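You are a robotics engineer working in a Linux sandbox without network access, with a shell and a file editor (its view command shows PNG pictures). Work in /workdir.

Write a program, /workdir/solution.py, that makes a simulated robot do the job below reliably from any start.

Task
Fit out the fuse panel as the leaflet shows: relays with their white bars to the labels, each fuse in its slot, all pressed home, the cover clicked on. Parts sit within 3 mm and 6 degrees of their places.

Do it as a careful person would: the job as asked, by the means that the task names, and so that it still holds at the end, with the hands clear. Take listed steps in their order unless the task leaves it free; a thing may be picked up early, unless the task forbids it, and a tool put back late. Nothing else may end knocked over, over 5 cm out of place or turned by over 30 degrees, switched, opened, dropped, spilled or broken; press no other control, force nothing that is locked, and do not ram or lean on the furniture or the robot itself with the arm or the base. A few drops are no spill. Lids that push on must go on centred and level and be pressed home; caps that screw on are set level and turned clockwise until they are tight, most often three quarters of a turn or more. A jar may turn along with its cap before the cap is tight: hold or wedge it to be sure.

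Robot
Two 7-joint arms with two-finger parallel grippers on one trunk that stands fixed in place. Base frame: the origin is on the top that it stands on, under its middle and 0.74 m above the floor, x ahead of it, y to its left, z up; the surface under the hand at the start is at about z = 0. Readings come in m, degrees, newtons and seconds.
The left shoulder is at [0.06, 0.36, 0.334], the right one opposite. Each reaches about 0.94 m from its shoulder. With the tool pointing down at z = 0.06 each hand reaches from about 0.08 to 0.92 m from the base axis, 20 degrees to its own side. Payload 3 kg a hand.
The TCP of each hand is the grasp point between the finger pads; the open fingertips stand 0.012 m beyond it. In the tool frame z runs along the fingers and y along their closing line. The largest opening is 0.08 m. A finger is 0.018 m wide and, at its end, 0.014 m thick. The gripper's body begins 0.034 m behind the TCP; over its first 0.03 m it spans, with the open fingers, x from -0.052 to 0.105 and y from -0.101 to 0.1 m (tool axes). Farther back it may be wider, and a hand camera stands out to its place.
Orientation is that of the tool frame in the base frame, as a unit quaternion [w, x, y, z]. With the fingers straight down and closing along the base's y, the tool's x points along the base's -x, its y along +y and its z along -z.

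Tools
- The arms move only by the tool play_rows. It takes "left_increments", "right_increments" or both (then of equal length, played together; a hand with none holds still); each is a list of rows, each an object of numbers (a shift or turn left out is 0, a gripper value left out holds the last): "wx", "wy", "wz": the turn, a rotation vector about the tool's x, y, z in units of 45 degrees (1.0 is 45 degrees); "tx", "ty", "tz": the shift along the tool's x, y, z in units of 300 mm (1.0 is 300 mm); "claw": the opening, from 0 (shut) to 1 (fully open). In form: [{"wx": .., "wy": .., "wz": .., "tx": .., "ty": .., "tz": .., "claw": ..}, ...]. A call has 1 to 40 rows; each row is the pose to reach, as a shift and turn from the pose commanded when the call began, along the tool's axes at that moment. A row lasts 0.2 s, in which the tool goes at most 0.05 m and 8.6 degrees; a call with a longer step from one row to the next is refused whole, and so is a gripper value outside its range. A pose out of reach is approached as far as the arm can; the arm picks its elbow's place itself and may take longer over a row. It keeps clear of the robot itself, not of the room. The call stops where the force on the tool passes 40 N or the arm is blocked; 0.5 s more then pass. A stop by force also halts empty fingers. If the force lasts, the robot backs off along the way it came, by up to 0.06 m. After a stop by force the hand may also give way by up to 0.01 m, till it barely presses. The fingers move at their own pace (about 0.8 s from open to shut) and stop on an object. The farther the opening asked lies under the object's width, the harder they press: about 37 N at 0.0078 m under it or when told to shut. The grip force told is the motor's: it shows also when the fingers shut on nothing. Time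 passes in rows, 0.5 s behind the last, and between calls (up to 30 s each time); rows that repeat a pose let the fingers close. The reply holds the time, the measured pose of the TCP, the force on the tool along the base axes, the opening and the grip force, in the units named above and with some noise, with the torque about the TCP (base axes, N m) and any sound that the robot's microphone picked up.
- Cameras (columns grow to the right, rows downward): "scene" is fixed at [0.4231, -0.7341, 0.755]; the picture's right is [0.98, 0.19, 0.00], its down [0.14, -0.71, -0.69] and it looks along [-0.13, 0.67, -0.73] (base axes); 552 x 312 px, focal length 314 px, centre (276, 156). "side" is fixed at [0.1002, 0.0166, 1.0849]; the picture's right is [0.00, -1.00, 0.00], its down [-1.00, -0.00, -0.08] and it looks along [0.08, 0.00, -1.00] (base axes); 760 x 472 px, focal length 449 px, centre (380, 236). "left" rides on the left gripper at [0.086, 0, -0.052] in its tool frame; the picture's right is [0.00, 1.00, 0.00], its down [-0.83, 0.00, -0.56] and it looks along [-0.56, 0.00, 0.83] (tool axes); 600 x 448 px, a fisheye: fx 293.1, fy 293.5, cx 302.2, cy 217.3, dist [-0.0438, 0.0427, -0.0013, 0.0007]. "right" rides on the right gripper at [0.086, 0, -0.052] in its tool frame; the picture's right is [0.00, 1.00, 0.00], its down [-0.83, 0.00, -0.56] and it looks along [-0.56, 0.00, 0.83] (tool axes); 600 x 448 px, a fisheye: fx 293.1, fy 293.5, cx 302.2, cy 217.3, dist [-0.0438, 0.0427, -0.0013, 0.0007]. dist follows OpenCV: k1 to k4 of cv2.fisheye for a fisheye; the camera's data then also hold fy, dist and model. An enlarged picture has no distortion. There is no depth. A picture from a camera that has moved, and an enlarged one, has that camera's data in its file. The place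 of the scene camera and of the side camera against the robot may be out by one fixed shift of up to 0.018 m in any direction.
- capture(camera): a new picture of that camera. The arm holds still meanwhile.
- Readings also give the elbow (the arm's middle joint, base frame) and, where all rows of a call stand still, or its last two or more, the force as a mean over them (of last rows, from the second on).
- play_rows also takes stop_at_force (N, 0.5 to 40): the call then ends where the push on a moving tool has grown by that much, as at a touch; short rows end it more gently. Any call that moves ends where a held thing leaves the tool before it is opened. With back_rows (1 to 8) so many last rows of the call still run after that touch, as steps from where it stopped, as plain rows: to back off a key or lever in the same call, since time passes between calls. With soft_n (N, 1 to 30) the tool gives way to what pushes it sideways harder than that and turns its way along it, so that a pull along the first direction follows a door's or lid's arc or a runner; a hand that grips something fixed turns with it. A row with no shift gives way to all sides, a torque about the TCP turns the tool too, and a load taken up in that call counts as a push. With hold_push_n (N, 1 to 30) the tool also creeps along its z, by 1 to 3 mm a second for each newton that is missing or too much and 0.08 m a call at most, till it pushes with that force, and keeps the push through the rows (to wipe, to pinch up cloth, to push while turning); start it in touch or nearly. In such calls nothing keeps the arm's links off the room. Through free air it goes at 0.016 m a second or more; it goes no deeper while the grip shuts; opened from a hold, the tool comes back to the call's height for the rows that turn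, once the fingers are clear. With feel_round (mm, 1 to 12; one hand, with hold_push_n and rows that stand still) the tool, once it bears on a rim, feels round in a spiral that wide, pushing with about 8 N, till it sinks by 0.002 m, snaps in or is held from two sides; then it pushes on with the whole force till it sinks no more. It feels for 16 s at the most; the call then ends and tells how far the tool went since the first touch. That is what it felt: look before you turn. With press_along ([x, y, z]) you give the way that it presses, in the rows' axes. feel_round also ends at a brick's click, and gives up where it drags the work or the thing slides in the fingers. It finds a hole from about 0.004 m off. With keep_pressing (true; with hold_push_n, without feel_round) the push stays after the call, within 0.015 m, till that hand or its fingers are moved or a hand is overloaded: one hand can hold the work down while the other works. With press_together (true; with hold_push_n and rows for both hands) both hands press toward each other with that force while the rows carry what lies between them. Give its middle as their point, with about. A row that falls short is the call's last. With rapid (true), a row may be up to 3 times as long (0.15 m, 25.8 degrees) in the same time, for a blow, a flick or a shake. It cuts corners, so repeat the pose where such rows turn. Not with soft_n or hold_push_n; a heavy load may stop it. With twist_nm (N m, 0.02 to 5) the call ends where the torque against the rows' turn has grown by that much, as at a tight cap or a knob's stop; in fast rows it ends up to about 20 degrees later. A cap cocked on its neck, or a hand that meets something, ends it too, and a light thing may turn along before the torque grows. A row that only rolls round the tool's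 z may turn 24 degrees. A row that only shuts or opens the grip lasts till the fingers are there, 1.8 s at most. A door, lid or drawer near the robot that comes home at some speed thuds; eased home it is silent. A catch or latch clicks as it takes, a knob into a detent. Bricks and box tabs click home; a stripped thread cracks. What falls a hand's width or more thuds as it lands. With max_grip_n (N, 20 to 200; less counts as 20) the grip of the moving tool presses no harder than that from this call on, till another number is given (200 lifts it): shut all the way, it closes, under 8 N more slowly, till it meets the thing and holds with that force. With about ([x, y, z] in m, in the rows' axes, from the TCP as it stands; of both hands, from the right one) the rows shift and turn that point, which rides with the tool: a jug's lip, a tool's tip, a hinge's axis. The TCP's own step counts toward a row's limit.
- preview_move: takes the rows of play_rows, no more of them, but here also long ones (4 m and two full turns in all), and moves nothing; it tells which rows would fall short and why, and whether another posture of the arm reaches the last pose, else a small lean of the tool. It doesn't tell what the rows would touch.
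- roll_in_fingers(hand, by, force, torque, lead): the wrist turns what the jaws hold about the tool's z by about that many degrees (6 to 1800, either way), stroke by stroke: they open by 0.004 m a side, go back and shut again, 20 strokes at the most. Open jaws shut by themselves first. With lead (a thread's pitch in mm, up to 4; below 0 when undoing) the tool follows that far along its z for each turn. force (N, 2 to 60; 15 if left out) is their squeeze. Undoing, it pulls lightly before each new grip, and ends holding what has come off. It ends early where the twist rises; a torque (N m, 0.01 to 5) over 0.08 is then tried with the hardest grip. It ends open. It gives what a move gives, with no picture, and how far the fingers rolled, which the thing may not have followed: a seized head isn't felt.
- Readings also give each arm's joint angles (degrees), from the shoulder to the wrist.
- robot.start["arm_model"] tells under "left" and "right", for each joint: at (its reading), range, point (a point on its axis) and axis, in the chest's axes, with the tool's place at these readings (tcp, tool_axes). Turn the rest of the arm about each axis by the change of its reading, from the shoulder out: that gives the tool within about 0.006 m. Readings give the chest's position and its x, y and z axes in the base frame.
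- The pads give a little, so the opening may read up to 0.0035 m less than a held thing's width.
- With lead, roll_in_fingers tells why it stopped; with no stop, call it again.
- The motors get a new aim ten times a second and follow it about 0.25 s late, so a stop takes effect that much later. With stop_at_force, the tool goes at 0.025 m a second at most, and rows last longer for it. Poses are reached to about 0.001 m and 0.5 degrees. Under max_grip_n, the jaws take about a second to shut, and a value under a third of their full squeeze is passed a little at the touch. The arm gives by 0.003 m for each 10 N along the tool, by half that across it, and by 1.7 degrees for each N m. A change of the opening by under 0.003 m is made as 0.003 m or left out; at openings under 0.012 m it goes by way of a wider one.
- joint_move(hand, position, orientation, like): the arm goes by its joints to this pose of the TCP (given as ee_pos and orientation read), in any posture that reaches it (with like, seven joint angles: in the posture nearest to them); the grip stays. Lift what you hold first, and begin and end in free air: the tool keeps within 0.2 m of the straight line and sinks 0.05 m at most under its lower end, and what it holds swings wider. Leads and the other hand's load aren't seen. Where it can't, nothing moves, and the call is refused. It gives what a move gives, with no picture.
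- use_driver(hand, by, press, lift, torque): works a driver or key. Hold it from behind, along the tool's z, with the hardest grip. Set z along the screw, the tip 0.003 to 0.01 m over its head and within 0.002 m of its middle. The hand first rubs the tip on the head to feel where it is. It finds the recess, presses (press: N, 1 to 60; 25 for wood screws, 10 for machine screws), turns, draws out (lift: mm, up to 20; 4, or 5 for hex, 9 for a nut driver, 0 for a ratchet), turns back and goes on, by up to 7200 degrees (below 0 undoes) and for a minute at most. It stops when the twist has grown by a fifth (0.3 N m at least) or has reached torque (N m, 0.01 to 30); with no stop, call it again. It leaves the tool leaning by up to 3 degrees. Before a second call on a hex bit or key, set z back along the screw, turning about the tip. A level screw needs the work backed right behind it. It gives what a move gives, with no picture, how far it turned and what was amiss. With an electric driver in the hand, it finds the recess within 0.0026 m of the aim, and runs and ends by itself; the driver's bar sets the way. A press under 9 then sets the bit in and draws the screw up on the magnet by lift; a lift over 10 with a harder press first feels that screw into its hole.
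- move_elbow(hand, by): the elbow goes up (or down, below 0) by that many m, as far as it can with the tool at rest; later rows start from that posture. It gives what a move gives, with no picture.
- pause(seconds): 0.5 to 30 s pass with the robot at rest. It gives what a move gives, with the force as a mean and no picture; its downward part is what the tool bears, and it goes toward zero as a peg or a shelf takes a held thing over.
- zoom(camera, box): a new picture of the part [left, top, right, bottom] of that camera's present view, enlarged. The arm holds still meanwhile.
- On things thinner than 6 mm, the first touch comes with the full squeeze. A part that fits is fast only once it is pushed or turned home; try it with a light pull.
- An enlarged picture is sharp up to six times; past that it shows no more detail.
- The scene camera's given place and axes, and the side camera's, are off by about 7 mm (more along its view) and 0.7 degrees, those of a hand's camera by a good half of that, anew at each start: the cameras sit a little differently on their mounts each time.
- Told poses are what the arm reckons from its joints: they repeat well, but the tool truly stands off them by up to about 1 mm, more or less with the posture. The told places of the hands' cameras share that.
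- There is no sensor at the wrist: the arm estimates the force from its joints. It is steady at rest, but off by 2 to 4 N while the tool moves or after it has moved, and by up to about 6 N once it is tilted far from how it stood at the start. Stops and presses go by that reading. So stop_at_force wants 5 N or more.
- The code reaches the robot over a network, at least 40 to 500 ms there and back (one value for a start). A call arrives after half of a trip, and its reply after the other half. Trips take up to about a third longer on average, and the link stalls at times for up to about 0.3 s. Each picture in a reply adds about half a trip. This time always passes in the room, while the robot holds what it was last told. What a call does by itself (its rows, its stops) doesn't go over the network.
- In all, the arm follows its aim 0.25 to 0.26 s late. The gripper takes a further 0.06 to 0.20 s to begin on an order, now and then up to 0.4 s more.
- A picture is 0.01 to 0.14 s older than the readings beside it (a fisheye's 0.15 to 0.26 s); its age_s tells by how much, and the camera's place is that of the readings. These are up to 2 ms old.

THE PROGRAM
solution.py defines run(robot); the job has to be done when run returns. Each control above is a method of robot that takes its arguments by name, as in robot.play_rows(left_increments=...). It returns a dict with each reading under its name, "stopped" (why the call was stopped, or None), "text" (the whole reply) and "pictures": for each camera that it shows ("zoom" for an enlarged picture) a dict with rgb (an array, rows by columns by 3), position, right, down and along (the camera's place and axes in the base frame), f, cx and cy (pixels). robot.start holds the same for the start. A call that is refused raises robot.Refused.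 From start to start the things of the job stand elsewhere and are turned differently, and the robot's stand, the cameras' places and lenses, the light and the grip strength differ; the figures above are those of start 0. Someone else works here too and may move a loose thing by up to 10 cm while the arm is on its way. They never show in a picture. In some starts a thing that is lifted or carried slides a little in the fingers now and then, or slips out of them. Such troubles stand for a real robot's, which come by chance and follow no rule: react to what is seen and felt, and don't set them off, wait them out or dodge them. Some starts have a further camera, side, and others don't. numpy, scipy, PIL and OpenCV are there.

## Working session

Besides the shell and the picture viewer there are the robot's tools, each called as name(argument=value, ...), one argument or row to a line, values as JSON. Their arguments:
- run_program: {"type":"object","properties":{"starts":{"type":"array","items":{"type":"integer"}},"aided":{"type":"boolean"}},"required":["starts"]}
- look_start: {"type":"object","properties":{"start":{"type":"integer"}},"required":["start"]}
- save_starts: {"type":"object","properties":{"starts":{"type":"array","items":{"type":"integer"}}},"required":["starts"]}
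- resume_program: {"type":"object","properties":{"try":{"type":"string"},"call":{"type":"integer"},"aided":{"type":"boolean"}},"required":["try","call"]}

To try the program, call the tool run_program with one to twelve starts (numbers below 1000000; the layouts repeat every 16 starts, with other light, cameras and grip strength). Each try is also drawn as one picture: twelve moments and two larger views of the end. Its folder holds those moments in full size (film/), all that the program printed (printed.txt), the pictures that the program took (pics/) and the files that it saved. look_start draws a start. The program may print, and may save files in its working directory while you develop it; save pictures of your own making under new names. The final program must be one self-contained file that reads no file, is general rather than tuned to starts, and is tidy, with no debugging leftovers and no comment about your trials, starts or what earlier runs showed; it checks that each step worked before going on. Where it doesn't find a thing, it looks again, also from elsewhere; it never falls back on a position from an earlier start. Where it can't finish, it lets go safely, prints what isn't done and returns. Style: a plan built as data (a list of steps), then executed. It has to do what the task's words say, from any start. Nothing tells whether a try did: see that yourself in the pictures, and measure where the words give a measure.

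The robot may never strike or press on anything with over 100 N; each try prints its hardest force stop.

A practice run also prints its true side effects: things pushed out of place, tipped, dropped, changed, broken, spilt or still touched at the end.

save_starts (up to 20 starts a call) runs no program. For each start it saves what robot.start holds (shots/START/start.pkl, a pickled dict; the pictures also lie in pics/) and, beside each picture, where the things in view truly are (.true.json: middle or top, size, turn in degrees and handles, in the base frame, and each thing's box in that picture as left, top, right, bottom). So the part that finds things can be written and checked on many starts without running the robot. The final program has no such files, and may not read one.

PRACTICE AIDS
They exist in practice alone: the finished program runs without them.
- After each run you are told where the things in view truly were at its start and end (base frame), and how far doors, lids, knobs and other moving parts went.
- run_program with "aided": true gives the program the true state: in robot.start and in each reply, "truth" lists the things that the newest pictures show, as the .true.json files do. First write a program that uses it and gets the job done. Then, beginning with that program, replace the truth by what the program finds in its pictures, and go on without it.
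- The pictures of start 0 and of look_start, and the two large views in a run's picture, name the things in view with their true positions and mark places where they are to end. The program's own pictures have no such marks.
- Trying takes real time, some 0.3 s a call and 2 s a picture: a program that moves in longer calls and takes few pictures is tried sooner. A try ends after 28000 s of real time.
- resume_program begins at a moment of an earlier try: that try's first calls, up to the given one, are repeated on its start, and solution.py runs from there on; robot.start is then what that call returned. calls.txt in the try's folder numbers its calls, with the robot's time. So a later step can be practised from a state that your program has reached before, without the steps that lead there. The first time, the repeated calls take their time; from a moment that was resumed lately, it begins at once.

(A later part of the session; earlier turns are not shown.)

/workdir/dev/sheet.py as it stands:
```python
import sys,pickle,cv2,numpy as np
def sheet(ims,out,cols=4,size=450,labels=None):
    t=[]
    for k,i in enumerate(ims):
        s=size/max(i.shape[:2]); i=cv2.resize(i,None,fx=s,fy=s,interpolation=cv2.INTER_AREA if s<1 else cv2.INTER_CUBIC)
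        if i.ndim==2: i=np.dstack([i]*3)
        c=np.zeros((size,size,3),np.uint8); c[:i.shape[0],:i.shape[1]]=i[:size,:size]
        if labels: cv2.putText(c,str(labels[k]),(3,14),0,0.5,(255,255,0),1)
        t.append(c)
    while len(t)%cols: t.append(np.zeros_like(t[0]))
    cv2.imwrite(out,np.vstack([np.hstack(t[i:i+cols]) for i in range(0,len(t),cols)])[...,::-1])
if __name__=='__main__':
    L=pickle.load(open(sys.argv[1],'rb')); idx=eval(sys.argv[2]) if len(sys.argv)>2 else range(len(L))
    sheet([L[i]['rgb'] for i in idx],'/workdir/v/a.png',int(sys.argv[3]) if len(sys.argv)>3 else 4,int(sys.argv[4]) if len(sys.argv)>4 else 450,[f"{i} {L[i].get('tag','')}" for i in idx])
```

```bash
cd /workdir; cat src/20_robot.py src/40_rig.py
```

```text
# ---------------------------------------------------------------- the robot's shape

FINGERTIP = 12 * MM
PAD_HALF = 8.75 * MM
FULL_OPENING = 80 * MM
CAMERA_MOUNT = shift(0.086, 0, -0.052) @ turn("y", -34.2) @ turn("z", 90)
ROBOT_POST = [box((-52, 52), (-52, 52), (0, 48)), box((-130, 72), (-30, 30), (40, 106)),
              box((-25, 25), (-25, 25), (0, 900), shift(z=0.1) @ turn("y", -12))]
FOOT_PLACES = np.array([(0.06, 0.36), (0.06, -0.36)])
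ARM_FEET = [box((back, front), (-wide, wide), (0, high), shift(*place)) for place in FOOT_PLACES
            for back, front, wide, high in ((-150, 25, 94, 75), (0, 54, 62, 60), (0, 72, 36, 50),
                                            (-100, 28, 62, 280), (0, 48, 48, 280), (0, 62, 30, 280))]
SHOULDER, UPPER_ARM, ELBOW, WRIST, PALM = 2, 4, 6, 10, 13


def hand_boxes(opening):
    """The fingers and the palm in the tool frame."""
    boxes = [box((-21, 21), (-101, 101), (-100, -34))]
    for side in (0, 180):
        finger = turn("z", side) @ shift(y=opening / 2)
        boxes += [box((-9, 9), (0, 14.5), (-5.5, 12), finger), box((-10, 10), (9, 21), (-15, -5), finger),
                  box((-11, 11), (11, 26), (-34, -15), finger)]
    return boxes


def finger_points(opening):
    """Points on the skin of both fingers in the tool frame."""
    rings = [(12, 0, 14.5), (4, 0, 14.5), (-5, 0, 21), (-14, 12, 21), (-23, 11, 26), (-33, 11, 26)]
    points = np.array([(x, y + opening / 2 / MM, z) for z, inner, outer in rings
                       for x in np.linspace(-8.75, 8.75, 5) for y in np.linspace(inner, outer, 4)
                       if abs(x) == 8.75 or y in (inner, outer)]) * MM
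    return np.vstack([points, points * [1, -1, 1]])


PALM_BALLS = np.array(
    [(x, y, -46, 14) for x in (-9, 9) for y in np.linspace(-89, 89, 13)]
    + [(0, y, z, 26) for z in (-66, -86) for y in np.linspace(-78, 78, 7)]
    + [(-43, y, z, 14) for y in (-8, 8) for z in (-53, -73)]
    + [(91, y, -68, 19) for y in (-7, 7)]
    + [(70, 0, -75, 12), (50, 0, -83, 12), (0, 0, -130, 50), (0, 0, -165, 55)]) * MM


class Arm:
    """Kinematics of one arm; joint angles are in radians, one posture a row."""

    def __init__(self, model, chest):
        self.at = np.radians(model["at"])
        self.low, self.high = np.radians(model["range"]).T
        self.points = np.array(model["point"]) + chest
        self.axes = np.array(model["axis"]) / norm(np.array(model["axis"]))[:, None]
        self.tool = shift(*(np.array(model["tcp"]) + chest))
        self.tool[:3, :3] = Rotation.from_matrix(np.array(model["tool_axes"]).T).as_matrix()
        likely = np.radians([(-70, 80), (-70, 50), (-70, 90), (80, 165), (-90, 90), (10, 100), (-200, 110)])
        cramped = np.radians([(-80, 80), (-20, 30), (-90, 90), (150, 170), (-150, 150), (-25, 20), (-200, 110)])
        self.seeds = np.vstack([np.random.default_rng(0).uniform(*r.T, (48, 7)) for r in (likely, cramped)])

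    def chain(self, q):
        """Points and axes of the joints, and the tool's pose."""
        T = np.tile(np.eye(4), (len(q), 1, 1))
        points, axes = [], []
        for k in range(7):
            points.append(T[:, :3, :3] @ self.points[k] + T[:, :3, 3])
            axes.append(T[:, :3, :3] @ self.axes[k])
            step = np.tile(np.eye(4), (len(q), 1, 1))
            step[:, :3, :3] = Rotation.from_rotvec(np.outer(q[:, k] - self.at[k], self.axes[k])).as_matrix()
            step[:, :3, 3] = self.points[k] - step[:, :3, :3] @ self.points[k]
            T = T @ step
        return np.stack(points, 1), np.stack(axes, 1), T @ self.tool

    def solve(self, goal, q, rounds=40):
        """Postures near q that put the tool at goal, and which of them do."""
        spare = np.radians(2)
        for _ in range(rounds):
            points, axes, T = self.chain(q)
            wrong = Rotation.from_matrix(goal[:3, :3] @ np.swapaxes(T[:, :3, :3], 1, 2)).as_rotvec()
            error = np.c_[goal[:3, 3] - T[:, :3, 3], 0.3 * wrong]
            if norm(error).max() < 0.2 * MM:
                break
            J = np.concatenate([np.cross(axes, T[:, None, :3, 3] - points), 0.3 * axes], 2)
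            ease = np.clip(np.minimum(q - self.low, self.high - q) / 0.5, 0.05, 1)[:, :, None]
            damped = np.swapaxes(J, 1, 2) @ (ease * J) + 2e-4 * np.eye(6)
            step = (ease * J @ np.linalg.solve(damped, error[:, :, None]))[:, :, 0]
            step /= np.maximum(1, np.abs(step).max(1, keepdims=True) / 0.5)
            q = np.clip(q + step, self.low + spare, self.high - spare)
        return q, norm(error) < 1 * MM

    def strain(self, q):
        """A cost that grows near the ends of the joints' ranges, and as the elbow stretches."""
        room = np.degrees(np.minimum(q - self.low, self.high - q))
        ends = np.maximum(0, 1 - room / [25, 25, 25, 14, 25, 25, 30]) ** 2 + np.maximum(0, 2 - room / 3.5)
        return ends.sum(-1) + np.maximum(0, 2 - np.degrees(q[..., 3]) / 25) ** 2 * 3

    def balls(self, q):
        """Balls (x, y, z, radius) round the links from the foot on, and the tool's pose."""
        points, axes, T = self.chain(q)
        shoulder, upper, elbow, wrist = points[:, 1], points[:, 2], points[:, 3], points[:, 4]
        fore = wrist + axes[:, 4] * ((elbow - wrist) * axes[:, 4]).sum(1, keepdims=True)
        head = apply(T, [(0, 0, -0.207), (0, 0, -0.25)])
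        chain = [(shoulder * [1, 1, h], 0.057) for h in (0.4, 0.7)]
        chain += [(shoulder + axes[:, 1] * side * 0.06, 0.07) for side in (1, -1)]
        chain += [(shoulder + (upper - shoulder) * a, 0.07) for a in (0.35, 0.7)] + [(elbow, 0.1)]
        chain += [(fore + (wrist - fore) * a, 0.07) for a in (0.15, 0.45, 0.72)]
        chain += [(wrist, 0.085), (head[:, 0], 0.055), (head[:, 1], 0.05)]
        return np.stack([np.c_[middle, np.full(len(q), r)] for middle, r in chain], 1), T


def placed_balls(T, balls):
    return np.c_[apply(T, balls[:, :3]), balls[:, 3]]


def box_gap(boxes, balls):
    """The least gap between the boxes and a set of balls, for each posture."""
    return (distance_to(boxes, balls[..., :3]) - balls[..., 3]).min(1)


def foot_gap(middles, radii):
    """How far a hand's balls keep outside the ring round either arm's foot that the robot won't let them enter."""
    gaps = norm(middles[..., None, :2] - FOOT_PLACES).min(-1) - radii - 0.102
    return (gaps + np.maximum(middles[..., 2] - 0.2, 0)).min(1)


def ball_gap(a, b):
    """The least gap between two sets of balls, for each posture."""
    return (norm(a[:, :, None, :3] - b[:, None, :, :3]) - a[:, :, None, 3] - b[:, None, :, 3]).min((1, 2))


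# ---------------------------------------------------------------- moving and looking

PARKED = np.radians([30, -63, -56, 117, -50, 103, -49])
ROOM_WANTED = np.array([0.025, 0.02, 0.04])
CRAMPED = 0.035


class Rig:
    """The robot with what it was last told and read, and ways for its arms round the obstacles."""

    def __init__(self, robot, obstacles):
        self.robot, self.obstacles = robot, obstacles
        self.read = dict(robot.start)
        chest = np.array(self.read["chest position"])
        self.arm = {h: Arm(robot.start["arm_model"][h], chest) for h in HANDS}
        self.lens = {h: robot.start["pictures"][h] for h in HANDS}
        self.aim = {h: self.pose(h) for h in HANDS}
        self.camera_fix = {h: np.eye(4) for h in HANDS}
        self.tint = {h: np.ones(3) for h in HANDS}
        self.load = {h: np.zeros((0, 4)) for h in HANDS}
        self.unreached = {h: [] for h in HANDS}
        self.snaps = 0
        self.random = np.random.default_rng(1)

    def call(self, name, **arguments):
        try:
            reply = getattr(self.robot, name)(**arguments)
        except self.robot.Refused as refusal:
            raise Refusal(f"{name} was refused: {refusal}") from None
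        self.read.update(reply)
        self.snaps += any(sound in reply["text"] for sound in ("snap", "click"))
        return reply

    def pose(self, hand):
        T = shift(*self.read[hand + "_ee_pos"])
        T[:3, :3] = Rotation.from_quat(np.roll(self.read[hand + "_orientation"], -1)).as_matrix()
        return T

    def joints(self, hand):
        return np.radians(self.read[hand + "_joint angles"])

    def opening(self, hand):
        return self.read[hand + "_opening"]

    def force(self, hand):
        return np.array(self.read[hand + "_ft_force"])

    # ---- straight moves

    def rows(self, hand, goal, step, opening=None, hold=0):
        way = untwist(inv(self.aim[hand]) @ goal)
        count = int(max(1, np.ceil(norm(way[:3]) / step), np.ceil(np.degrees(norm(way[3:])) / 7)))
        count = min(count, 40 - hold)
        units = way / ([0.3] * 3 + [np.pi / 4] * 3)
        claw = {} if opening is None else {"claw": float(opening / FULL_OPENING)}
        return [{**dict(zip(("tx", "ty", "tz", "wx", "wy", "wz"), (units * min(1, k / count)).tolist())), **claw}
                for k in range(1, count + hold + 1)]

    def slide(self, hand, goal, step=0.03, opening=None, hold=0, **options):
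        """Move the tool along a straight line."""
        start = self.aim[hand]
        reply = self.call("play_rows", **{hand + "_increments": self.rows(hand, goal, step, opening, hold)},
                          **options)
        self.aim[hand] = goal.copy()
        if reply["stopped"] and "on the row's line" in reply["text"]:
            way = untwist(inv(start) @ goal)
            done = untwist(inv(start) @ self.pose(hand))[:3] @ way[:3] / max(way[:3] @ way[:3], 1e-12)
            self.aim[hand] = start @ twist(way * np.clip(done, 0, 1))
        elif reply["stopped"] or "short" in reply["text"]:
            self.aim[hand] = self.pose(hand)
        return reply

    def preview(self, hand, goal):
        return self.call("preview_move", **{hand + "_increments": self.rows(hand, goal, 1)[-1:]})["text"]

    def grip(self, hand, opening):
        self.slide(hand, self.aim[hand], opening=opening)
        return self.opening(hand)

    # ---- postures

    def balls(self, hand, q):
        """Balls round the arm, the hand and its load, for each posture."""
        links, T = self.arm[hand].balls(q)
        reach = self.opening(hand) / 2 + 0.012
        tips = [(0, side * reach, z, 0.017) for side in (-1, 1) for z in (0.002, -0.022)]
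        own = np.vstack([PALM_BALLS, tips, self.load[hand]])
        radii = np.broadcast_to(own[:, 3:], (len(q), len(own), 1))
        return np.concatenate([links, np.concatenate([apply(T, own[:, :3]), radii], 2)], 1)

    def room_from_body(self, hand, balls):
        """How far the arm keeps from the robot's body and from itself, less what the robot wants to spare."""
        arm = balls[:, ELBOW:balls.shape[1] - len(self.load[hand])]
        shoulder = self.balls(OTHER[hand], PARKED[None])[:, :UPPER_ARM]
        palm = balls[:, PALM:PALM + len(PALM_BALLS)]
        return np.min([box_gap(ARM_FEET + ROBOT_POST, arm), ball_gap(arm, shoulder),
                       foot_gap(palm[..., :3], palm[..., 3]),
                       ball_gap(balls[:, :UPPER_ARM + 1], arm[:, WRIST - ELBOW:]) - 0.025], 0)

    def rooms(self, hand, q):
        """For each posture, the room from the table and the things, from the body and from the other arm."""
        balls = self.balls(hand, q)
        moving = balls[:, ELBOW:]
        things = np.minimum(box_gap(self.obstacles(), moving), (moving[..., 2] - moving[..., 3]).min(1))
        other = self.balls(OTHER[hand], self.joints(OTHER[hand])[None])[:, SHOULDER:]
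        return np.c_[things, self.room_from_body(hand, balls), ball_gap(moving, other)]

    def postures(self, hand, poses):
        """Postures for the first pose from which the tool can go on through the others.

        Gives (cost, postures along the poses), the cheapest first.
        """
        arm, now = self.arm[hand], self.joints(hand)
        q, good = arm.solve(poses[-1], np.vstack([now, arm.seeds]))
        path = [q[good]]
        for pose in poses[-2::-1]:
            if not len(path[0]):
                return []
            q, good = arm.solve(pose, path[0], 25)
            good &= np.abs(q - path[0]).max(1) < 1.2
            path = [p[good] for p in [q] + path]
        if not len(path[0]):
            return []
        cost, things, body = 0.15 * np.abs(path[0] - now).max(1), np.inf, np.inf
        for q in path:
            balls = self.balls(hand, q)
            things = np.minimum(things, box_gap(self.obstacles(), balls[:, ELBOW:PALM]))
            body = np.minimum(body, self.room_from_body(hand, balls))
            low = np.maximum(0, 0.5 - balls[:, ELBOW, 2]) * 4 + np.maximum(0, 0.2 - balls[:, WRIST, 2]) * 10
            cost = cost + (arm.strain(q) + low) / len(path)
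        cost += np.maximum(0, 1 - things / 0.04) ** 2 + 2 * np.maximum(0, 1 - body / CRAMPED) ** 2
        return [(cost[k], np.array([q[k] for q in path])) for k in np.argsort(cost)
                if things[k] > 0.003 and body[k] > -0.002]

    def effort(self, hand, poses):
        """The cost of the best posture for these poses; infinite where the hand can't get to the first."""
        options = self.postures(hand, poses)
        if not options or self.rooms(hand, options[0][1][:1])[0, 0] < 0.005:
            return np.inf
        return options[0][0] + 3 * sum(any(alike(pose, T, 0.015, 10) for pose in poses) for T in self.unreached[hand])

    # ---- moves by the joints

    def route(self, hand, goal):
        """Postures that lead to the goal posture: a tree grows from either end until they meet."""
        arm, ends = self.arm[hand], np.array([self.joints(hand), goal])
        rooms, places = self.rooms(hand, ends), arm.chain(ends)[2][:, :3, 3]

        def free(a, b):
            share = np.linspace(0, 1, int(np.abs(b - a).max() / 0.07) + 4)
            q = a + np.outer(share, b - a)
            tcp = arm.chain(q)[2][:, :3, 3]
            if (norm(tcp - tcp[0] - np.outer(share, tcp[-1] - tcp[0])).max() > 0.15
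                    or tcp[:, 2].min() < min(tcp[0, 2], tcp[-1, 2]) - 0.035):
                return False
            near_the_ends = (rooms + 0.1 * norm(tcp[:, None] - places)[..., None]).min(1)
            return (self.rooms(hand, q) >= np.minimum(ROOM_WANTED, near_the_ends) - 0.003).all()

        def shortened(path):
            if len(path) < 2:
                return []
            k = next(k for k in range(len(path) - 1, 0, -1) if k == 1 or free(path[0], path[k]))
            return [path[k]] + shortened(path[k:])

        if free(*ends):
            return [goal]
        trees = [[ends[0]]], [[ends[1]]]
        for k in range(900):
            target = self.random.normal(ends[0] + self.random.uniform() * (ends[1] - ends[0]), 0.15 + k / 900)
            branch = min(trees[k % 2], key=lambda path: norm(path[-1] - target))
            way = np.clip(target, arm.low + 0.12, arm.high - 0.12) - branch[-1]
            q = branch[-1] + way * min(1, self.random.uniform(0.2, 1.6) / norm(way))
            if free(branch[-1], q):
                trees[k % 2].append(branch + [q])
                other = min(trees[1 - k % 2], key=lambda path: norm(path[-1] - q))
                if free(q, other[-1]):
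                    path = branch + [q] + other[::-1]
                    return shortened(path[::-1] if k % 2 else path)
        return None

    def joint_move(self, hand, q, T=None, halvings=3):
        """Go to a posture, in halves if the whole move is refused; gives the reason of a stop."""
        T = self.arm[hand].chain(q[None])[2][0] if T is None else T
        quaternion = np.roll(Rotation.from_matrix(T[:3, :3]).as_quat(), 1)
        try:
            stopped = self.call("joint_move", hand=hand, position=T[:3, 3].tolist(),
                                orientation=quaternion.tolist(), like=np.degrees(q).tolist())["stopped"]
        except Refusal:
            if not halvings or halvings == 3 and "no clear posture" in self.preview(hand, T):
                raise
            return (self.joint_move(hand, (self.joints(hand) + q) / 2, None, halvings - 1)
                    or self.joint_move(hand, q, T, halvings - 1))
        self.aim[hand] = self.pose(hand) if stopped else T.copy()
        return stopped

    def go(self, hand, goal, T=None):
        """Go round the obstacles to a posture; tells whether it got there. From a knock it draws back."""
        way = self.route(hand, goal)
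        for k, q in enumerate(way or []):
            before = self.joints(hand)
            try:
                stopped = self.joint_move(hand, q, T if k == len(way) - 1 else None)
            except Refusal:
                return False
            if stopped and "left the tool" in stopped:
                raise Trouble(f"the {hand} hand lost its load")
            if stopped:
                self.unreached[hand].append(self.arm[hand].chain(goal[None])[2][0])
                self.joint_move(hand, before)
                return False
        return way is not None

    def park(self, hand):
        """Take the arm out to its side; tells whether it is there."""
        place = self.arm[hand].chain(PARKED[None])[2][0, :3, 3]
        return norm(self.pose(hand)[:3, 3] - place) < 0.03 or any(self.go(hand, PARKED) for _ in range(3))

    def travel(self, hand, poses, make_room=True):
        """Go to the first of the poses, in a posture from which the tool can slide on to the last."""
        paths = []
        for _, path in self.postures(hand, poses):
            if all(np.abs(path[0] - other[0]).max() > 0.35 for other in paths):
                paths.append(path)
        for attempt, path in enumerate(paths[:1] + paths[:4]):
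            rooms = self.rooms(hand, np.vstack([np.linspace(self.joints(hand), path[0], 8)[2:], path]))
            if make_room and (attempt or rooms[:, 2].min() < 0.07):
                self.park(OTHER[hand])
            cramped = len(poses) > 1 and (rooms[6:, 1].min() < CRAMPED or self.arm[hand].strain(path).max() > 0.3)
            if self.go(hand, path[0], poses[0]):
                outlook = self.preview(hand, poses[-1]) if cramped else ""
                if "short" not in outlook:
                    return
                if "no clear posture" in outlook and (attempt or "other arm" not in outlook):
                    break
        self.unreached[hand].append(poses[-1])
        raise Trouble(f"no way for the {hand} arm")

    # ---- the hands' cameras

    def hand_boxes(self):
        return [b for h in HANDS for b in placed(self.pose(h), hand_boxes(self.opening(h)))]

    def camera(self, hand):
        return View(self.lens[hand], self.pose(hand) @ CAMERA_MOUNT @ self.camera_fix[hand])

    def look(self, hand, target=None, radius=None):
        """A picture from the hand's camera: all of it, or enlarged round a ball."""
        if target is None:
            data = self.call("capture", camera=hand)["pictures"][hand]
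        else:
            whole = self.camera(hand)
            reach = whole.data["f"] * radius / norm(target - whole.eye)
            size = np.array(whole.rgb.shape[1::-1])
            middle = np.clip(whole.pixels(target), 10, size - 10)
            edges = np.r_[np.maximum(middle - reach, 0), np.minimum(middle + reach, size)]
            data = self.call("zoom", camera=hand, box=np.round(edges).astype(int).tolist())["pictures"]["zoom"]
        told = shift(*data["position"])
        told[:3, :3] = Rotation.from_matrix(np.array([data["right"], data["down"], data["along"]]).T).as_matrix()
        view = View(data, told @ self.camera_fix[hand])
        view.hand, view.told, view.tool, view.hand_boxes = hand, told, self.pose(hand), self.hand_boxes()
        view.tint = self.tint[hand]
        return view


def looking_at(target, yaw, tilt, distance):
    """The tool's pose that has the target in the middle of the picture."""
    camera = tool_down((0, 0, 0), yaw, tilt) @ CAMERA_MOUNT
    return tool_down(target - camera[:3, 2] * distance - camera[:3, 3], yaw, tilt)
```

```bash
cd /workdir; cat src/45_grasp.py; sed -n 296,316p src/60_job.py; ls runs | tail -14; ls runs/037_start266 | head
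```

```text
# ---------------------------------------------------------------- ways to take a part

Grasp = namedtuple("Grasp", "cost tool opening width")
PASSING_OFFSET = 10.25 * MM
FLOOR_GAP = 1.5 * MM
LAYING_TILTS = range(-45, 46, 3)


def clearance(tools, opening, boxes, floor):
    """How far the hand keeps from the boxes at each of the tool's poses; the fingers may come near the floor."""
    places = tools[:, :3, 3]
    higher = [b for b in near(boxes, places, 0.09) if corners(b)[:, 2].max() > floor + FLOOR_GAP]
    fingers = distance_to(higher, apply(tools, finger_points(opening))).min(1)
    tips = np.reshape([corners(b) for b in higher], (-1, 3))
    tips = tips[norm(tips - places.mean(0)) < 0.09 + norm(np.ptp(places, axis=0))]
    poking = distance_to(hand_boxes(opening)[1:], apply(inv(tools), tips)).min(1, initial=np.inf)
    middles = apply(tools, PALM_BALLS[:, :3])
    palm = (np.minimum(distance_to(near(boxes, places, 0.25), middles), middles[..., 2]) - PALM_BALLS[:, 3]).min(1)
    return np.min([fingers, poking, palm - 2 * MM, foot_gap(middles, PALM_BALLS[:, 3])], 0)


def tip_drop(tilt):
    """How far the fingers reach below the TCP."""
    return FINGERTIP * np.cos(np.radians(tilt)) + PAD_HALF * np.sin(np.radians(abs(tilt)))


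def laying_tilts(kind, held):
    """Tilts of the tool as (how upright the held part is then, tilt), the flattest first."""
    return sorted((round(kind.uprightness(tool_down((0, 0, 0), 0, tilt) @ held)), tilt) for tilt in LAYING_TILTS)


def grasps(part, boxes, to_pass):
    """Grasps across a resting part, never from head to legs, that keep clear of the boxes; the best first.

    To be passed on, a part is taken across its width near the legs, with the camera on their side.
    """
    T, kind = part.pose, part.kind
    if to_pass and kind.uprightness(T) > 10:
        return []
    points = apply(T, kind.corners)
    floor, top = points[:, 2].min(), apply(T, corners(kind.body))[:, 2].max()
    heights = {max(floor + FLOOR_GAP, top - depth * MM) for depth in ((17,) if to_pass else (17, 9, 5.5))}
    tilts = (0, 12, -12, 25, -25, 38, -38) if not to_pass else (-20,) if part.pinched else (0, -10)
    found = []
    for (closing, along), side in itertools.product(itertools.permutations({0, 1, 2} - {np.abs(T[2, :3]).argmax()}),
                                                    (1, -1)):
        if closing == 2 or to_pass and (along != 2 or side > 0):
            continue
        offsets = [PASSING_OFFSET] if to_pass else np.array([0, -6, 6, -11, 11] if along == 2 else [0, -3, 3]) * MM
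        yaw = heading(side * T[:3, along])
        awkward = {tilt: abs(tilt) / 40 + laying_tilts(kind, inv(tool_down((0, 0, 0), yaw, tilt)) @ T)[0][0] / 12
                   for tilt in tilts}
        ways = list(itertools.product(tilts, offsets, heights))
        effort = np.array([awkward[tilt] + (not to_pass) * abs(offset) / 0.02 + (height - min(heights)) / 0.03
                           + (top - height < 6 * MM) * 0.5 for tilt, offset, height in ways])
        for skew in (0,) if to_pass else (0, 15, -15, 30, -30):
            frame = shift(*T[:2, 3]) @ turn("z", yaw + skew)
            across = apply(inv(frame), points)[:, 1]
            width, middle = np.ptp(across), (across.max() + across.min()) / 2
            tools = np.array([frame @ tool_down((offset, middle, height + tip_drop(tilt)), 0, tilt)
                              for tilt, offset, height in ways])
            for gaps in np.array([(5, 5), (3, 3), (1.5, 5), (5, 1.5), (1.5, 1.5)]) * MM:
                moved = tools @ shift(y=(gaps[0] - gaps[1]) / 2)
                room = clearance(moved, width + gaps.sum(), boxes, floor)
                costs = (effort + (skew / 15) ** 2 + 3 * np.exp(-np.maximum(room, 0) / (1.5 * MM))
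                         + 2 * np.exp(-gaps / MM).sum())
                found += [Grasp(costs[k], moved[k], width + gaps.sum(), width) for k in np.flatnonzero(room > 0.8 * MM)]
    return sorted(found, key=lambda grasp: grasp.cost)


def pulls(part, boxes):
    """Level shifts of several lengths along which a resting part can be drawn furthest from the boxes."""
    points = apply(part.pose, part.kind.shape.points[::3])
    walls = [b for b in near(boxes, points, 0.2) if corners(b)[:, 2].max() > points[:, 2].min() + 2 * MM]
    found = []
    for length in (0.025, 0.05, 0.09, 0.14):
        free = []
        for yaw in range(0, 360, 15):
            pull = turn("z", yaw)[:3, 0] * length
            steps = np.linspace(0, 1, int(length / (3 * MM)))[:, None, None]
            gaps = distance_to(walls, points + steps * pull).min(1)
            if gaps.min() > min(gaps[0], 4 * MM) - MM:
                free.append((gaps[-1], pull))
        found += [pull for _, pull in sorted(free, key=lambda pair: -pair[0])[:6:2]]
    return found


def touches(part, boxes):
    """Ways to press on a resting part's top from all sides, clear of the boxes, as (cost, tool, opening).

    The fingers are shut; where that leaves the hand no room, one finger of the open hand reaches in.
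    """
    heights = apply(part.pose, corners(part.kind.body))[:, 2]
    steps = np.array(list(itertools.product((0, -1, 1), repeat=4))) * [5 * MM, 5 * MM, 10, 5]

    def best_near(way, opening, reach):
        """Vary where the fingertip's lowest edge touches (x, y) and the tool's yaw and tilt, in ever finer steps."""
        for scale in (1, 0.5, 0.25):
            ways = way + scale * steps
            tools = np.tile(shift(*part.pose[:2, 3], heights.max()), (len(ways), 1, 1))
            angles = np.insert(ways[:, 2:], 1, 180, axis=1)
            tools[:, :3, :3] = Rotation.from_euler("ZXY", angles, degrees=True).as_matrix()
            tools[:, :3, 3] = apply(tools, [[0, reach, -FINGERTIP]])[:, 0] + np.pad(ways[:, :2], ((0, 0), (0, 1)))
            tools[:, :3, 3] += tools[:, :3, 0] * PAD_HALF * np.sign(ways[:, 3:])
            rooms, off = clearance(tools, opening, boxes, heights.min()), norm(ways[:, :2])
            costs = np.abs(tools[:, 2, 0]) * 1.5 + off / 0.015 + (opening > 0) + 3 * np.exp(-rooms / (2 * MM))
            k = np.where(off < 8 * MM, costs, np.inf).argmin()
            way = ways[k]
            if abs(rooms[k]) > 10 * MM * scale:
                break
        return [(costs[k], tools[k], opening)] if rooms[k] > MM else []

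    for way in itertools.product([0], [0], range(0, 360, 30), range(-30, 46, 15)):
        yield from (best_near(way, 0, 0)
                    or best_near(way, FULL_OPENING, -47 * MM) + best_near(way, FULL_OPENING, 47 * MM))


def head_grasp(held, roll=0, depth=13 * MM):
    """The taker's tool in the frame of a part that the giver holds at `held`; unrolled, the cameras are opposite."""
    return tool_down((0, 0, depth), 90 * round(heading(held[2, :2]) / 90) + roll)


        elif near(placed(self.scene.cover, COVER_BOXES), part.pose[:3, 3], 0.13):
            self.take_the_cover(0)
        else:
            self.scene.forget(part)
            raise Trouble(f"{part} can't be taken")
        self.lay_down()

    def clear_the_panels_edge(self):
        """Move the parts that the filled panel would be in the way of."""
        full = placed(self.scene.panel, FULL_PANEL.boxes)

        def hemmed_in(part):
            return (near(full, part.pose[:3, 3], 0.13)
                    and self.lifting_cost(part, full) > max(min(self.lifting_cost(part), HARD) + 0.3, 2))

        if self.hold is not None:
            self.lay_down()
        for _ in range(6):
            self.scene.find_all_parts()
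            part = next(filter(hemmed_in, self.scene.loose), None)
            if part is None:
035_start218
036_start218
037_start234
037_start236
037_start237
037_start238
037_start239
037_start241
037_start244
037_start247
037_start250
037_start252
037_start266
037_start282
calls.pkl
calls.txt
d000_overview.jpg
d001_overview.jpg
d002_overview.jpg
d003_overview.jpg
d004_find_panel.jpg
d005_holder.jpg
d006_cover.jpg
d007_identify.jpg
```

```bash
cd /workdir; cat dev/logs.py; cat dev/dbg.py; cat dev/trouble.py; grep -n -E "^(step|trouble|entry|wedge|in_hand|took|taker|in_slot|push)" runs/037_start282/log.txt | cut -c1-220 | head -5; head -c 1500 runs/037_start282/log.txt
```

```text
import sys,cv2,glob,pickle,json,numpy as np; sys.path.insert(0,'/workdir/dev')
import sol as S
from sheet import sheet
from data import draw, edge_offsets
MM=0.001
def log(run): return pickle.load(open(glob.glob('/workdir/runs/%s*/log.pkl'%run)[0],'rb'))
def lview(l):
    v=S.View({**l['data'],'rgb':cv2.imdecode(l['png'],1)},l['camera']); v.tool=l['tool']; v.hand=l['hand']; v.hand_boxes=l['hand_boxes']; return v
def f6(T): return np.round(S.untwist(T)*np.repeat([1000,57.3],3),2)
import pickle as _pickle, time as _time, traceback as _tb, re as _re
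_LOG=[]; _JOB=[None]; _T0=_time.time(); _OUT=open('log.txt','w'); _CALLS=[]; _SNAP=[]; _LIMIT=7000
class _Late(BaseException): pass
def _fmt(x):
    if isinstance(x,np.ndarray):
        if x.shape==(6,): return '['+' '.join('%.2f'%v for v in x*np.repeat([1000,57.3],3))+']'
        if x.ndim==1: return '['+' '.join('%.2f'%v for v in (x*1000 if np.abs(x).max()<0.03 else x))+']'
    if isinstance(x,(tuple,list)): return '('+', '.join(_fmt(v) for v in x)+')'
    if isinstance(x,(float,np.floating)): return '%.4g'%x
    return str(x)
def DEBUG(tag,view,info,thing=None,pose=None,blockers=()):
    if tag=='step': _JOB[0]=thing
    J=_JOB[0]; t=J.rig.read.get('t',0) if J else 0
    _OUT.write('%6.1f c%d %s%s %s\n'%(t,len(_CALLS),'#%d '%len(_LOG) if view is not None else '',tag,_fmt(info))); _OUT.flush()
    if tag in('trouble','step'):
        sc=J.scene; P=lambda ps:[(p.kind.name,p.colour,p.pose,dict(p.setbacks),p.home) for p in ps]
        _SNAP.append(dict(info=info,call=len(_CALLS),read={k:v for k,v in J.rig.read.items() if k!='pictures'},aim=dict(J.rig.aim),fix=dict(J.rig.camera_fix),panel=sc.panel,holder=sc.holder,cover=sc.cover,
            lost_at=sc.lost_at,unreached=dict((h,list(v)) for h,v in J.rig.unreached.items()),surroundings=sc.surroundings,clutter=sc.clutter,loose=P(sc.loose),seated=P(sc.seated),hold=J.hold and (J.hold.hand,J.hold.part and P([J.hold.part])[0],J.hold.pose,J.hold.way)))
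    if view is not None:
        shape=getattr(thing,'shape',thing); im=view.rgb.copy()
        if shape is not None:
            for p in shape.outline(view,pose,blockers)[1]: cv2.circle(im,(int(round(p[0]*16)),int(round(p[1]*16))),20,(0,255,0),-1,cv2.LINE_AA,4)
        cv2.imwrite('d%03d_%s.jpg'%(len(_LOG),tag),im[...,::-1],[cv2.IMWRITE_JPEG_QUALITY,80])
        data={k:v for k,v in view.data.items() if k!='rgb'}
        _LOG.append(dict(tag=tag,data=data,png=cv2.imencode('.jpg',view.rgb,[cv2.IMWRITE_JPEG_QUALITY,97,cv2.IMWRITE_JPEG_SAMPLING_FACTOR,cv2.IMWRITE_JPEG_SAMPLING_FACTOR_444])[1],camera=view.camera,tool=view.tool,hand=view.hand,hand_boxes=view.hand_boxes,kind=getattr(thing,'name',None),pose=pose,blockers=list(blockers),info=_fmt(info)))
_call=Rig.call
def _logged(self,name,**a):
    if _time.time()-_T0>_LIMIT: raise _Late
    try: r=_call(self,name,**a)
    except Trouble as e: DEBUG('refused',None,str(e)[:300]); raise
    _CALLS.append((name,{k:v for k,v in a.items() if not k.endswith('increments')},r['text']))
    for line in r['text'].split('\n'):
        if line.startswith('heard') or 'short' in line or line.startswith('stopped') and 'as was asked' not in line: DEBUG('  '+name,None,line[:220])
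    if name=='joint_move':
        d=np.abs(np.array(r[a['hand']+'_joint angles'])-a['like']).max()
        if d>12: DEBUG('  posture',None,(a['hand'],np.round(a['like']).tolist(),r[a['hand']+'_joint angles']))
    return r
Rig.call=_logged
_ov=Scene.overviews
def _overviews(self):
    vs=_ov(self)
    for v in vs: DEBUG('overview',v,v.hand)
    return vs
Scene.overviews=_overviews
_run=run
def run(robot):
    try: _run(robot)
    except _Late: print('LATE')
    except Exception: _tb.print_exc(file=__import__('sys').stdout)
    finally:
        _pickle.dump(_LOG,open('log.pkl','wb')); _pickle.dump((_CALLS,_SNAP),open('calls.pkl','wb')); print('real',round(_time.time()-_T0))
"""python3 trouble.py BATCH PATTERN [back] [cols] [size]: sheet of the debug pictures just before matching troubles"""
import sys,glob,re,cv2
from sheet import sheet
b,pat=sys.argv[1:3]; back=int(sys.argv[3]) if len(sys.argv)>3 else 1
ims=[];lab=[]
for d in sorted(glob.glob('/workdir/runs/%s_start*'%b),key=lambda r:int(r.split('start')[-1])):
    last=[]
    for l in open(d+'/log.txt'):
        m=re.search(r'#(\d+) (\w+) (.*)',l)
        if m: last.append(m)
        if ' trouble ' in l and re.search(pat,l):
            print(d.split('start')[-1],l.strip()[:120])
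            for m in last[-back:]:
                print('      ',m.group(0)[:150])
                ims.append(cv2.imread('%s/d%03d_%s.jpg'%(d,int(m.group(1)),m.group(2)))[...,::-1]); lab.append('%s #%s %s'%(d.split('start')[-1],m.group(1),m.group(2)))
sheet(ims[:30],'/workdir/v/a.png',int(sys.argv[4]) if len(sys.argv)>4 else 5,int(sys.argv[5]) if len(sys.argv)>5 else 380,lab)
   0.0 c0 step draw the hands back
   4.1 c4 step find the things
  19.1 c14 #0 overview left
  19.1 c14 #1 overview left
  19.1 c14 #2 overview right
  19.1 c14 #3 overview right
  19.1 c15 #4 find_panel (0.9863, [0.26 -0.27 0.03])
  47.0 c29 tint (left, [0.98 0.97 1.05], [0.98 0.97 1.05], [0.99 0.97 1.04], [0.98 0.97 1.05])
  67.7 c39 tint (right, [1.00 0.97 1.03], [1.00 0.97 1.03])
  73.4 c41 #5 holder (0.9887, [-1.12 2.98 -1.47 -0.02 -0.01 0.13])
  81.2 c44 #6 cover ((0.9413), [0.20 -0.61 0.04], [-1.02 1.29 -0.69 -0.04 -0.01 -0.91])
 108.1 c46 #7 identify (((0.94, f), (0.26, r)), (0.444, -0.328, 0.004), 142, 142, green)
 118.2 c50 #8 identify (((0.41, f), (0.84, r)), (0.075, -0.224, 0.014), 143, 143, grey)
 118.2 c51 #9 identify (((0.85, f), (0.3, r)), (0.175, -0.188, 0.004), 169, 169, yellow)
 118.2 c52 #10 identify (((0.91, f), (0.34, r)), (0.103, -0.176, 0.005), 157, 157, blue)
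 131.5 c57 #11 identify (((0.95, f), (0.42, r)), (0.424, -0.167, 0.004), 108, 108, yellow)
 134.7 c59 #12 identify (((0.95, f), (0.45, r)), (0.137, -0.103, 0.004), 108, 108, blue)
 137.7 c61 #13 identify (((0.49, f), (0.78, r)), (0.449, -0.006, 0.014), 265, 265, grey)
 137.7 c62 #14 identify (((0.5, f), (0.79, r)), (0.399, 0.018, 0.014), 204, 204, brown)
 137.7 c63 #15 identify (((0.95, f)), (0.525, 0.084, 0.004), 150, 150, orange)
 151.2 c68 #16 identify (((0.94, f)), (0.086, 0.097, 0.005), 108, 108, red)
 153.8 c70 #17 identify (((0.88, f)), (0.353, 0.115, 0.004), 108, 108, green)
 153.8 c70 s
```

```bash
cd /workdir; for s in 234 250 266 282; do echo == $s; grep -E " (step fit|trouble|entry|wedge|in_hand|took|taker|in_slot|push|heard)" runs/037_start$s/log.txt | awk '/step fit the green fuse/{p=1} p' | cut -c1-150 | grep -E "step|wedge|entry|trouble|in_hand|in_slot" | head -70; done 2>/dev/null | head -150
```

```text
== 234
 577.8 c271 step fit the green fuse
 638.6 c300 #48 in_hand ((0.851), [-0.73 1.01 1.36 -0.43 0.02 0.03])
 675.6 c324 #50 in_hand ((0.7997, 0.7892), [1.82 0.74 0.65 -0.34 -0.01 -0.35])
 681.5 c327 entry ([-0.20 -0.09], 0.002495, [-1.30 3.10 5.60], None)
 685.9 c330 wedge (0.004, [-4.30 3.30 5.40], -0.001695)
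 691.3 c335 #52 in_slot (0.8277, [-2.04 -0.67 1.33 -0.10 -0.03 -0.28])
 704.1 c343 step fit the blue fuse
 736.9 c361 #54 in_hand ((0.7815, 0.789), [-1.15 1.31 2.35 0.68 -0.46 0.19])
 774.7 c384 #56 in_hand ((0.7351, 0.774), [0.77 1.13 1.18 0.06 -0.82 1.30])
 782.3 c388 entry ([-0.37 0.43], 0.002369, [-1.60 3.60 8.80], None)
 792.5 c395 wedge (0.008, [-3.80 6.50 18.70], 0.0002306)
 797.9 c400 #58 in_slot (0.8179, [-1.61 -0.46 4.90 -0.02 -0.12 -0.03])
 810.9 c408 step fit the yellow fuse
 879.8 c444 #62 in_hand ((0.8077), [-1.02 0.99 2.16 -0.02 -0.49 0.03])
 913.1 c463 #64 in_hand ((0.7919, 0.7445), [1.53 1.03 0.27 0.06 -1.19 0.00])
 920.6 c467 entry ([-0.50 -0.16], 0.003299, [-4.20 1.80 6.80], None)
 926.4 c471 wedge (0.005, [-3.60 5.00 11.40], -0.0004986)
 931.7 c476 #66 in_slot (0.9316, [-0.02 -1.16 9.20 0.28 0.20 -0.10])
 944.8 c484 step fit the orange fuse
 982.0 c504 #68 in_hand ((0.8172), [-1.05 -0.02 2.16 -0.20 -0.19 0.05])
1017.5 c521 #70 in_hand ((0.7855, 0.7667), [2.42 0.78 -0.76 -0.11 4.85 -0.14])
1025.1 c525 entry ([-0.11 -0.41], 0.00318, [-1.20 2.80 6.50], None)
1031.9 c530 wedge (0.006, [-3.80 5.80 12.10], -0.0007797)
1037.3 c535 #72 in_slot (0.3268, [-1.53 2.22 0.47 0.01 -0.00 0.06])
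1037.3 c535 trouble fit the orange fuse: the orange fuse isn't seen in its slot
1037.3 c536 #73 in_slot (0.3238, [-0.55 2.39 1.16 0.12 0.00 0.18])
1047.1 c540 #74 in_slot (0.3506, [-0.77 -2.39 -2.05 0.07 0.04 0.02])
1124.2 c577 #79 in_hand ((0.8507), [-1.09 0.88 1.82 0.02 -0.26 0.21])
1155.5 c594 #81 in_hand ((0.7517, 0.7501), [1.14 0.82 1.00 0.21 -0.28 0.30])
1163.0 c598 entry ([0.26 0.04], 0.002463, [-3.00 4.90 9.10], None)
1173.1 c605 wedge (0.008, [-7.60 9.70 19.40], 3.66e-05)
1179.6 c610 #83 in_slot (0.9056, [-0.41 -1.46 8.13 0.59 -0.32 -0.03])
1192.3 c617 step fit the red fuse
1222.4 c635 #85 in_hand ((0.8796), [-1.22 0.91 -0.23 -0.21 0.09 0.01])
1258.9 c654 #87 in_hand ((0.9166), [-0.13 -0.92 -0.00 -1.12 0.17 -0.11])
1265.4 c658 entry ([-0.27 0.21], 0.004079, [-1.00 1.00 8.20], None)
1273.3 c664 #89 in_slot (0.9406, [0.75 -0.79 0.26 -0.13 -0.26 -0.01])
1273.3 c664 step fit the yellow fuse
1300.9 c679 #91 in_hand ((0.9131), [-1.15 0.96 0.27 -0.89 0.04 -0.03])
1331.4 c695 #93 in_hand ((0.8619), [-0.38 -1.78 -1.27 -0.52 0.19 -0.07])
1336.9 c698 entry ([-0.23 -0.00], 0.003076, [0.60 1.40 5.00], None)
1347.0 c705 #95 in_slot (0.8896, [0.45 -0.94 0.36 -0.23 -0.19 -0.01])
1347.0 c705 step fit the green fuse
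1379.8 c722 #97 in_hand ((0.8876), [-1.04 0.38 0.88 -0.43 0.44 0.01])
1413.8 c740 #99 in_hand ((0.842), [-0.40 1.01 1.05 -2.18 0.18 -0.05])
1420.6 c744 entry ([-0.10 0.36], 0.003497, [-0.10 3.90 5.90], None)
1429.1 c750 #101 in_slot (0.9342, [0.23 -0.50 1.13 -0.14 -0.01 -0.08])
1429.1 c750 step fit the blue fuse
1464.4 c768 #103 in_hand ((0.892), [-1.21 0.89 -0.47 -0.67 0.08 -0.13])
1499.5 c787 #105 in_hand ((0.9298), [-0.33 -0.21 -0.14 -1.13 -0.10 0.20])
1506.0 c791 entry ([-0.38 -0.24], 0.003857, [-0.20 3.20 5.80], None)
1514.2 c797 #107 in_slot (0.9505, [0.43 -0.89 0.95 0.03 -0.36 0.02])
1542.3 c812 #109 in_hand ((0.9135), [2.52 0.75 0.17 -0.03 0.02 0.05])
1545.1 c814 #111 in_hand ((0.9206), [0.27 0.12 0.08 -0.09 0.14 -0.04])
1550.9 c817 entry ([-0.04 0.52], 0.005416, [-1.30 0.20 -0.80], None)
== 250
 703.4 c308 step fit the green fuse
 726.2 c318 trouble fit the green fuse: the green fuse is not in the right hand
 773.6 c344 #55 in_hand ((0.8804), [0.12 1.33 0.64 0.12 -0.14 -0.06])
 814.8 c369 #57 in_hand ((0.8164), [3.42 -0.30 -1.33 -0.12 -0.34 -0.07])
 822.0 c373 entry ([0.46 -0.13], 0.00312, [-3.70 1.70 5.20], None)
 826.5 c376 wedge (0.004, [-5.60 1.20 5.50], -0.00132)
 833.0 c381 #59 in_slot (0.8413, [-2.08 -0.34 4.90 0.55 0.24 0.14])
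 846.8 c389 step fit the blue fuse
 883.5 c407 #61 in_hand ((0.9097), [-0.17 1.82 2.98 0.86 -0.02 -0.06])
 927.0 c432 #63 in_hand ((0.8022), [2.36 -0.40 -0.38 -0.28 -0.32 -0.01])
 934.1 c436 entry ([0.33 0.60], 0.00103, [-1.10 2.80 10.30], None)
 935.5 c438 #65 in_hand ((0.8037), [0.35 0.09 -0.94 -0.27 -0.23 -0.10])
 941.2 c441 entry ([0.09 -0.11], 0.001907, [-2.70 2.70 9.40], None)
 942.6 c443 #67 in_hand ((0.7882, 0.8961), [-0.92 -0.15 1.00 -0.17 -1.05 -0.17])
 950.5 c447 entry ([-0.56 0.40], 0.00311, [-4.00 0.70 5.10], None)
 955.3 c450 wedge (0.004, [-4.10 1.90 7.50], -0.0004102)
 960.8 c455 #69 in_slot (0.7229, [-2.21 0.43 11.36 -0.63 -0.01 -0.49])
 976.6 c464 step fit the yellow fuse
1035.5 c496 #73 in_hand ((0.889), [0.22 3.00 0.70 -1.37 -0.01 -0.07])
1077.5 c520 #75 in_hand ((0.8572), [-0.08 -0.43 -2.22 -0.02 -0.54 -0.12])
1083.2 c523 entry ([-0.09 -0.03], 0.003548, [-3.40 3.30 5.50], None)
1086.3 c525 wedge (0.003, [-5.80 3.60 6.80], -0.0006477)
1091.9 c530 #77 in_slot (0.8912, [0.01 -0.05 8.96 -0.08 -0.28 0.03])
1105.5 c538 step fit the orange fuse
1145.5 c555 #79 in_hand ((0.8031), [0.26 3.84 0.22 -0.77 -0.05 0.01])
1176.2 c570 #81 in_hand ((0.8574), [2.62 -0.77 -1.01 -1.32 -2.32 -0.02])
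1182.1 c573 entry ([-0.16 -0.06], 0.003467, [-3.40 2.60 5.40], None)
1186.4 c576 wedge (0.004, [-5.60 4.20 7.10], -0.001667)
1192.7 c581 #83 in_slot (0.9343, [-0.64 -0.14 7.74 -0.00 -0.09 -0.21])
1205.6 c588 step fit the red fuse
1238.9 c607 #85 in_hand ((0.8623), [0.33 1.47 1.57 -0.46 0.19 -0.21])
1276.8 c626 #87 in_hand ((0.8633), [-1.08 1.35 -2.22 0.95 0.21 -0.08])
1283.9 c630 entry ([-0.09 -0.39], 0.003579, [-1.70 2.60 5.00], None)
1292.2 c636 #89 in_slot (0.8891, [-0.44 -0.42 -0.55 0.30 0.26 -0.21])
1292.2 c636 step fit the yellow fuse
1319.2 c650 #91 in_hand ((0.8518), [0.54 1.59 -2.74 -3.78 0.02 -0.13])
1349.3 c666 #93 in_hand ((0.8573), [-0.53 -0.44 -0.06 -1.02 0.25 -0.01])
1355.2 c669 entry ([0.07 -0.19], 0.002761, [-3.80 3.80 8.20], None)
1364.1 c675 #95 in_slot (0.9594, [-0.73 0.77 1.16 -0.97 0.03 -0.06])
1364.1 c675 step fit the green fuse
1423.8 c703 #99 in_hand ((0.8581), [0.47 0.86 -0.38 -0.68 -0.55 -0.22])
1455.5 c719 #101 in_hand ((0.9182), [-1.00 -0.07 -0.55 0.01 0.17 -0.05])
1462.6 c723 entry ([0.31 -0.24], 0.00397, [-2.00 2.90 4.60], None)
1471.1 c729 #103 in_slot (0.9498, [-0.49 0.88 0.89 -0.31 0.10 -0.24])
1471.1 c729 step fit the blue fuse
1506.6 c746 #105 in_hand ((0.8678), [0.50 1.30 0.74 -0.28 0.27 -0.60])
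1542.3 c763 #107 in_hand ((0.8932), [-1.09 1.63 0.08 -2.05 -0.49 0.17])
1549.3 c767 entry ([-0.15 -0.54], 0.003924, [-1.50 3.50 3.40], None)
1557.5 c773 #109 in_slot (0.8932, [-0.05 -0.90 -1.05 0.34 0.20 0.12])
1585.4 c786 #111 in_hand ((0.8563), [2.08 -0.32 0.41 -0.15 -0.07 -0.14])
1588.4 c788 #113 in_hand ((0.863), [-0.34 0.01 -0.70 -0.15 0.27 -0.03])
1594.8 c791 entry ([0.41 -0.03], 0.005005, [-1.80 -1.30 1.00], None)
== 266
 527.4 c274 step fit the green fuse
 545.4 c283 trouble fit the green fuse: the green fuse is not in the right hand
 587.1 c309 #50 in_hand ((0.8799), [-0.57 1.48 0.78 0.22 0.09 -0.09])
 620.1 c334 #52 in_hand ((0.8924), [2.08 -0.15 -1.67 -0.28 -1.23 -0.04])
 626.1 c338 entry ([-0.25 0.57], 0.003336, [0.90 2.20 6.30], None)
 631.0 c342 wedge (0.005, [-2.20 4.40 7.30], -0.001536)
 635.9 c347 #54 in_slot (0.8315, [-1.97 0.19 5.01 -0.02 0.35 -0.12])
 647.2 c355 step fit the blue fuse
 677.7 c371 #56 in_hand ((0.8178), [-0.41 5.10 4.10 -1.46 0.36 -0.32])
 720.4 c399 #58 in_hand ((0.798, 0.8724), [0.10 -0.33 -4.29 -0.11 -0.58 -0.23])
 725.7 c402 entry ([0.12 -0.05], 0.003498, [-2.30 3.10 6.10], None)
 728.5 c404 wedge (0.003, [-3.00 2.70 7.30], -0.0003984)
 732.7 c409 #60 in_slot (0.8922, [-1.86 -0.12 7.38 0.30 0.25 -0.11])
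 744.1 c417 step fit the yellow fuse
 794.7 c448 #64 in_hand ((0.8766), [-0.25 1.11 2.19 0.07 0.19 -0.39])
 827.9 c472 #66 in_hand ((0.7968, 0.796), [4.19 0.03 -0.65 0.26 1.10 -0.00])
 834.3 c476 entry ([0.31 -0.31], 0.001027, [0.00 1.60 7.80], None)
 835.5 c478 #68 in_hand ((0.7887, 0.8012), [-2.31 -0.13 -4.09 0.05 16.03 -0.09])
 842.0 c482 entry ([0.35 0.06], 0.004048, [0.70 0.40 1.00], None)
 851.1 c489 wedge (0.008, [-1.00 6.40 17.20], 0.0007521)
 856.2 c494 #70 in_slot (0.4577, [1.33 -2.24 4.18 -0.16 -0.21 -0.55])
 856.2 c494 trouble fit the yellow fuse: the yellow fuse isn't seen in its slot
 856.2 c495 #71 in_slot (0.1522, [0.02 -2.51 2.72 0.08 0.01 0.05])
 864.5 c499 #72 in_slot (0.1729, [-0.66 -2.16 -2.08 0.03 -0.02 -0.08])
 885.9 c508 trouble fit the yellow fuse: the yellow fuse is not in the right hand
1002.9 c552 #81 in_hand ((0.8821), [-0.42 1.53 1.19 0.28 0.08 -0.12])
1039.8 c579 #83 in_hand ((0.7705, 0.7587), [6.38 -0.20 -3.00 -0.24 -1.45 0.00])
1046.5 c583 entry ([-0.37 -0.17], 0.001379, [0.50 2.70 8.10], None)
1047.7 c585 #85 in_hand ((0.8596), [-1.64 0.07 0.82 -0.75 -0.40 -0.13])
1052.3 c588 entry ([-0.11 0.04], 0.003562, [-2.90 2.90 6.40], None)
1055.1 c590 wedge (0.003, [-3.20 2.00 4.90], -0.0006617)
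1059.5 c595 #87 in_slot (0.9153, [-1.36 0.17 6.19 0.15 0.36 -0.16])
1070.5 c603 step fit the orange fuse
1101.3 c616 trouble fit the orange fuse: the orange fuse is not in the right hand
1165.9 c649 trouble fit the orange fuse: the orange fuse is not in the right hand
1202.5 c666 #95 in_hand ((0.8355), [-0.66 4.95 3.54 -2.51 -0.13 -0.17])
1238.2 c683 trouble fit the orange fuse: the orange fuse is not in the left hand
1628.9 c775 trouble fit the orange fuse: not found: a orange fuse
1868.2 c839 trouble fit the orange fuse: not found: a orange fuse
2118.8 c899 trouble fit the orange fuse: not found: a orange fuse
```

```bash
cd /workdir; cat dev/sheet.py; cd dev; python3 - <<'E'
import cv2
from sheet import sheet
L=[('234',70,'in_hand'),('234',71,'panel'),('234',72,'in_slot'),('266',66,'in_hand'),('266',68,'in_hand'),('266',70,'in_slot')]
ims=[cv2.imread('/workdir/runs/037_start%s/d%03d_%s.jpg'%l)[...,::-1] for l in L]
sheet(ims,'/workdir/v/a.png',3,620,['%s %d %s'%l for l in L])
E
```

```text
import sys,pickle,cv2,numpy as np
def sheet(ims,out,cols=4,size=450,labels=None):
    t=[]
    for k,i in enumerate(ims):
        s=size/max(i.shape[:2]); i=cv2.resize(i,None,fx=s,fy=s,interpolation=cv2.INTER_AREA if s<1 else cv2.INTER_CUBIC)
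        if i.ndim==2: i=np.dstack([i]*3)
        c=np.zeros((size,size,3),np.uint8); c[:i.shape[0],:i.shape[1]]=i[:size,:size]
        if labels: cv2.putText(c,str(labels[k]),(3,14),0,0.5,(255,255,0),1)
        t.append(c)
    while len(t)%cols: t.append(np.zeros_like(t[0]))
    cv2.imwrite(out,np.vstack([np.hstack(t[i:i+cols]) for i in range(0,len(t),cols)])[...,::-1])
if __name__=='__main__':
    L=pickle.load(open(sys.argv[1],'rb')); idx=eval(sys.argv[2]) if len(sys.argv)>2 else range(len(L))
    sheet([L[i]['rgb'] for i in idx],'/workdir/v/a.png',int(sys.argv[3]) if len(sys.argv)>3 else 4,int(sys.argv[4]) if len(sys.argv)>4 else 450,[f"{i} {L[i].get('tag','')}" for i in idx])
```

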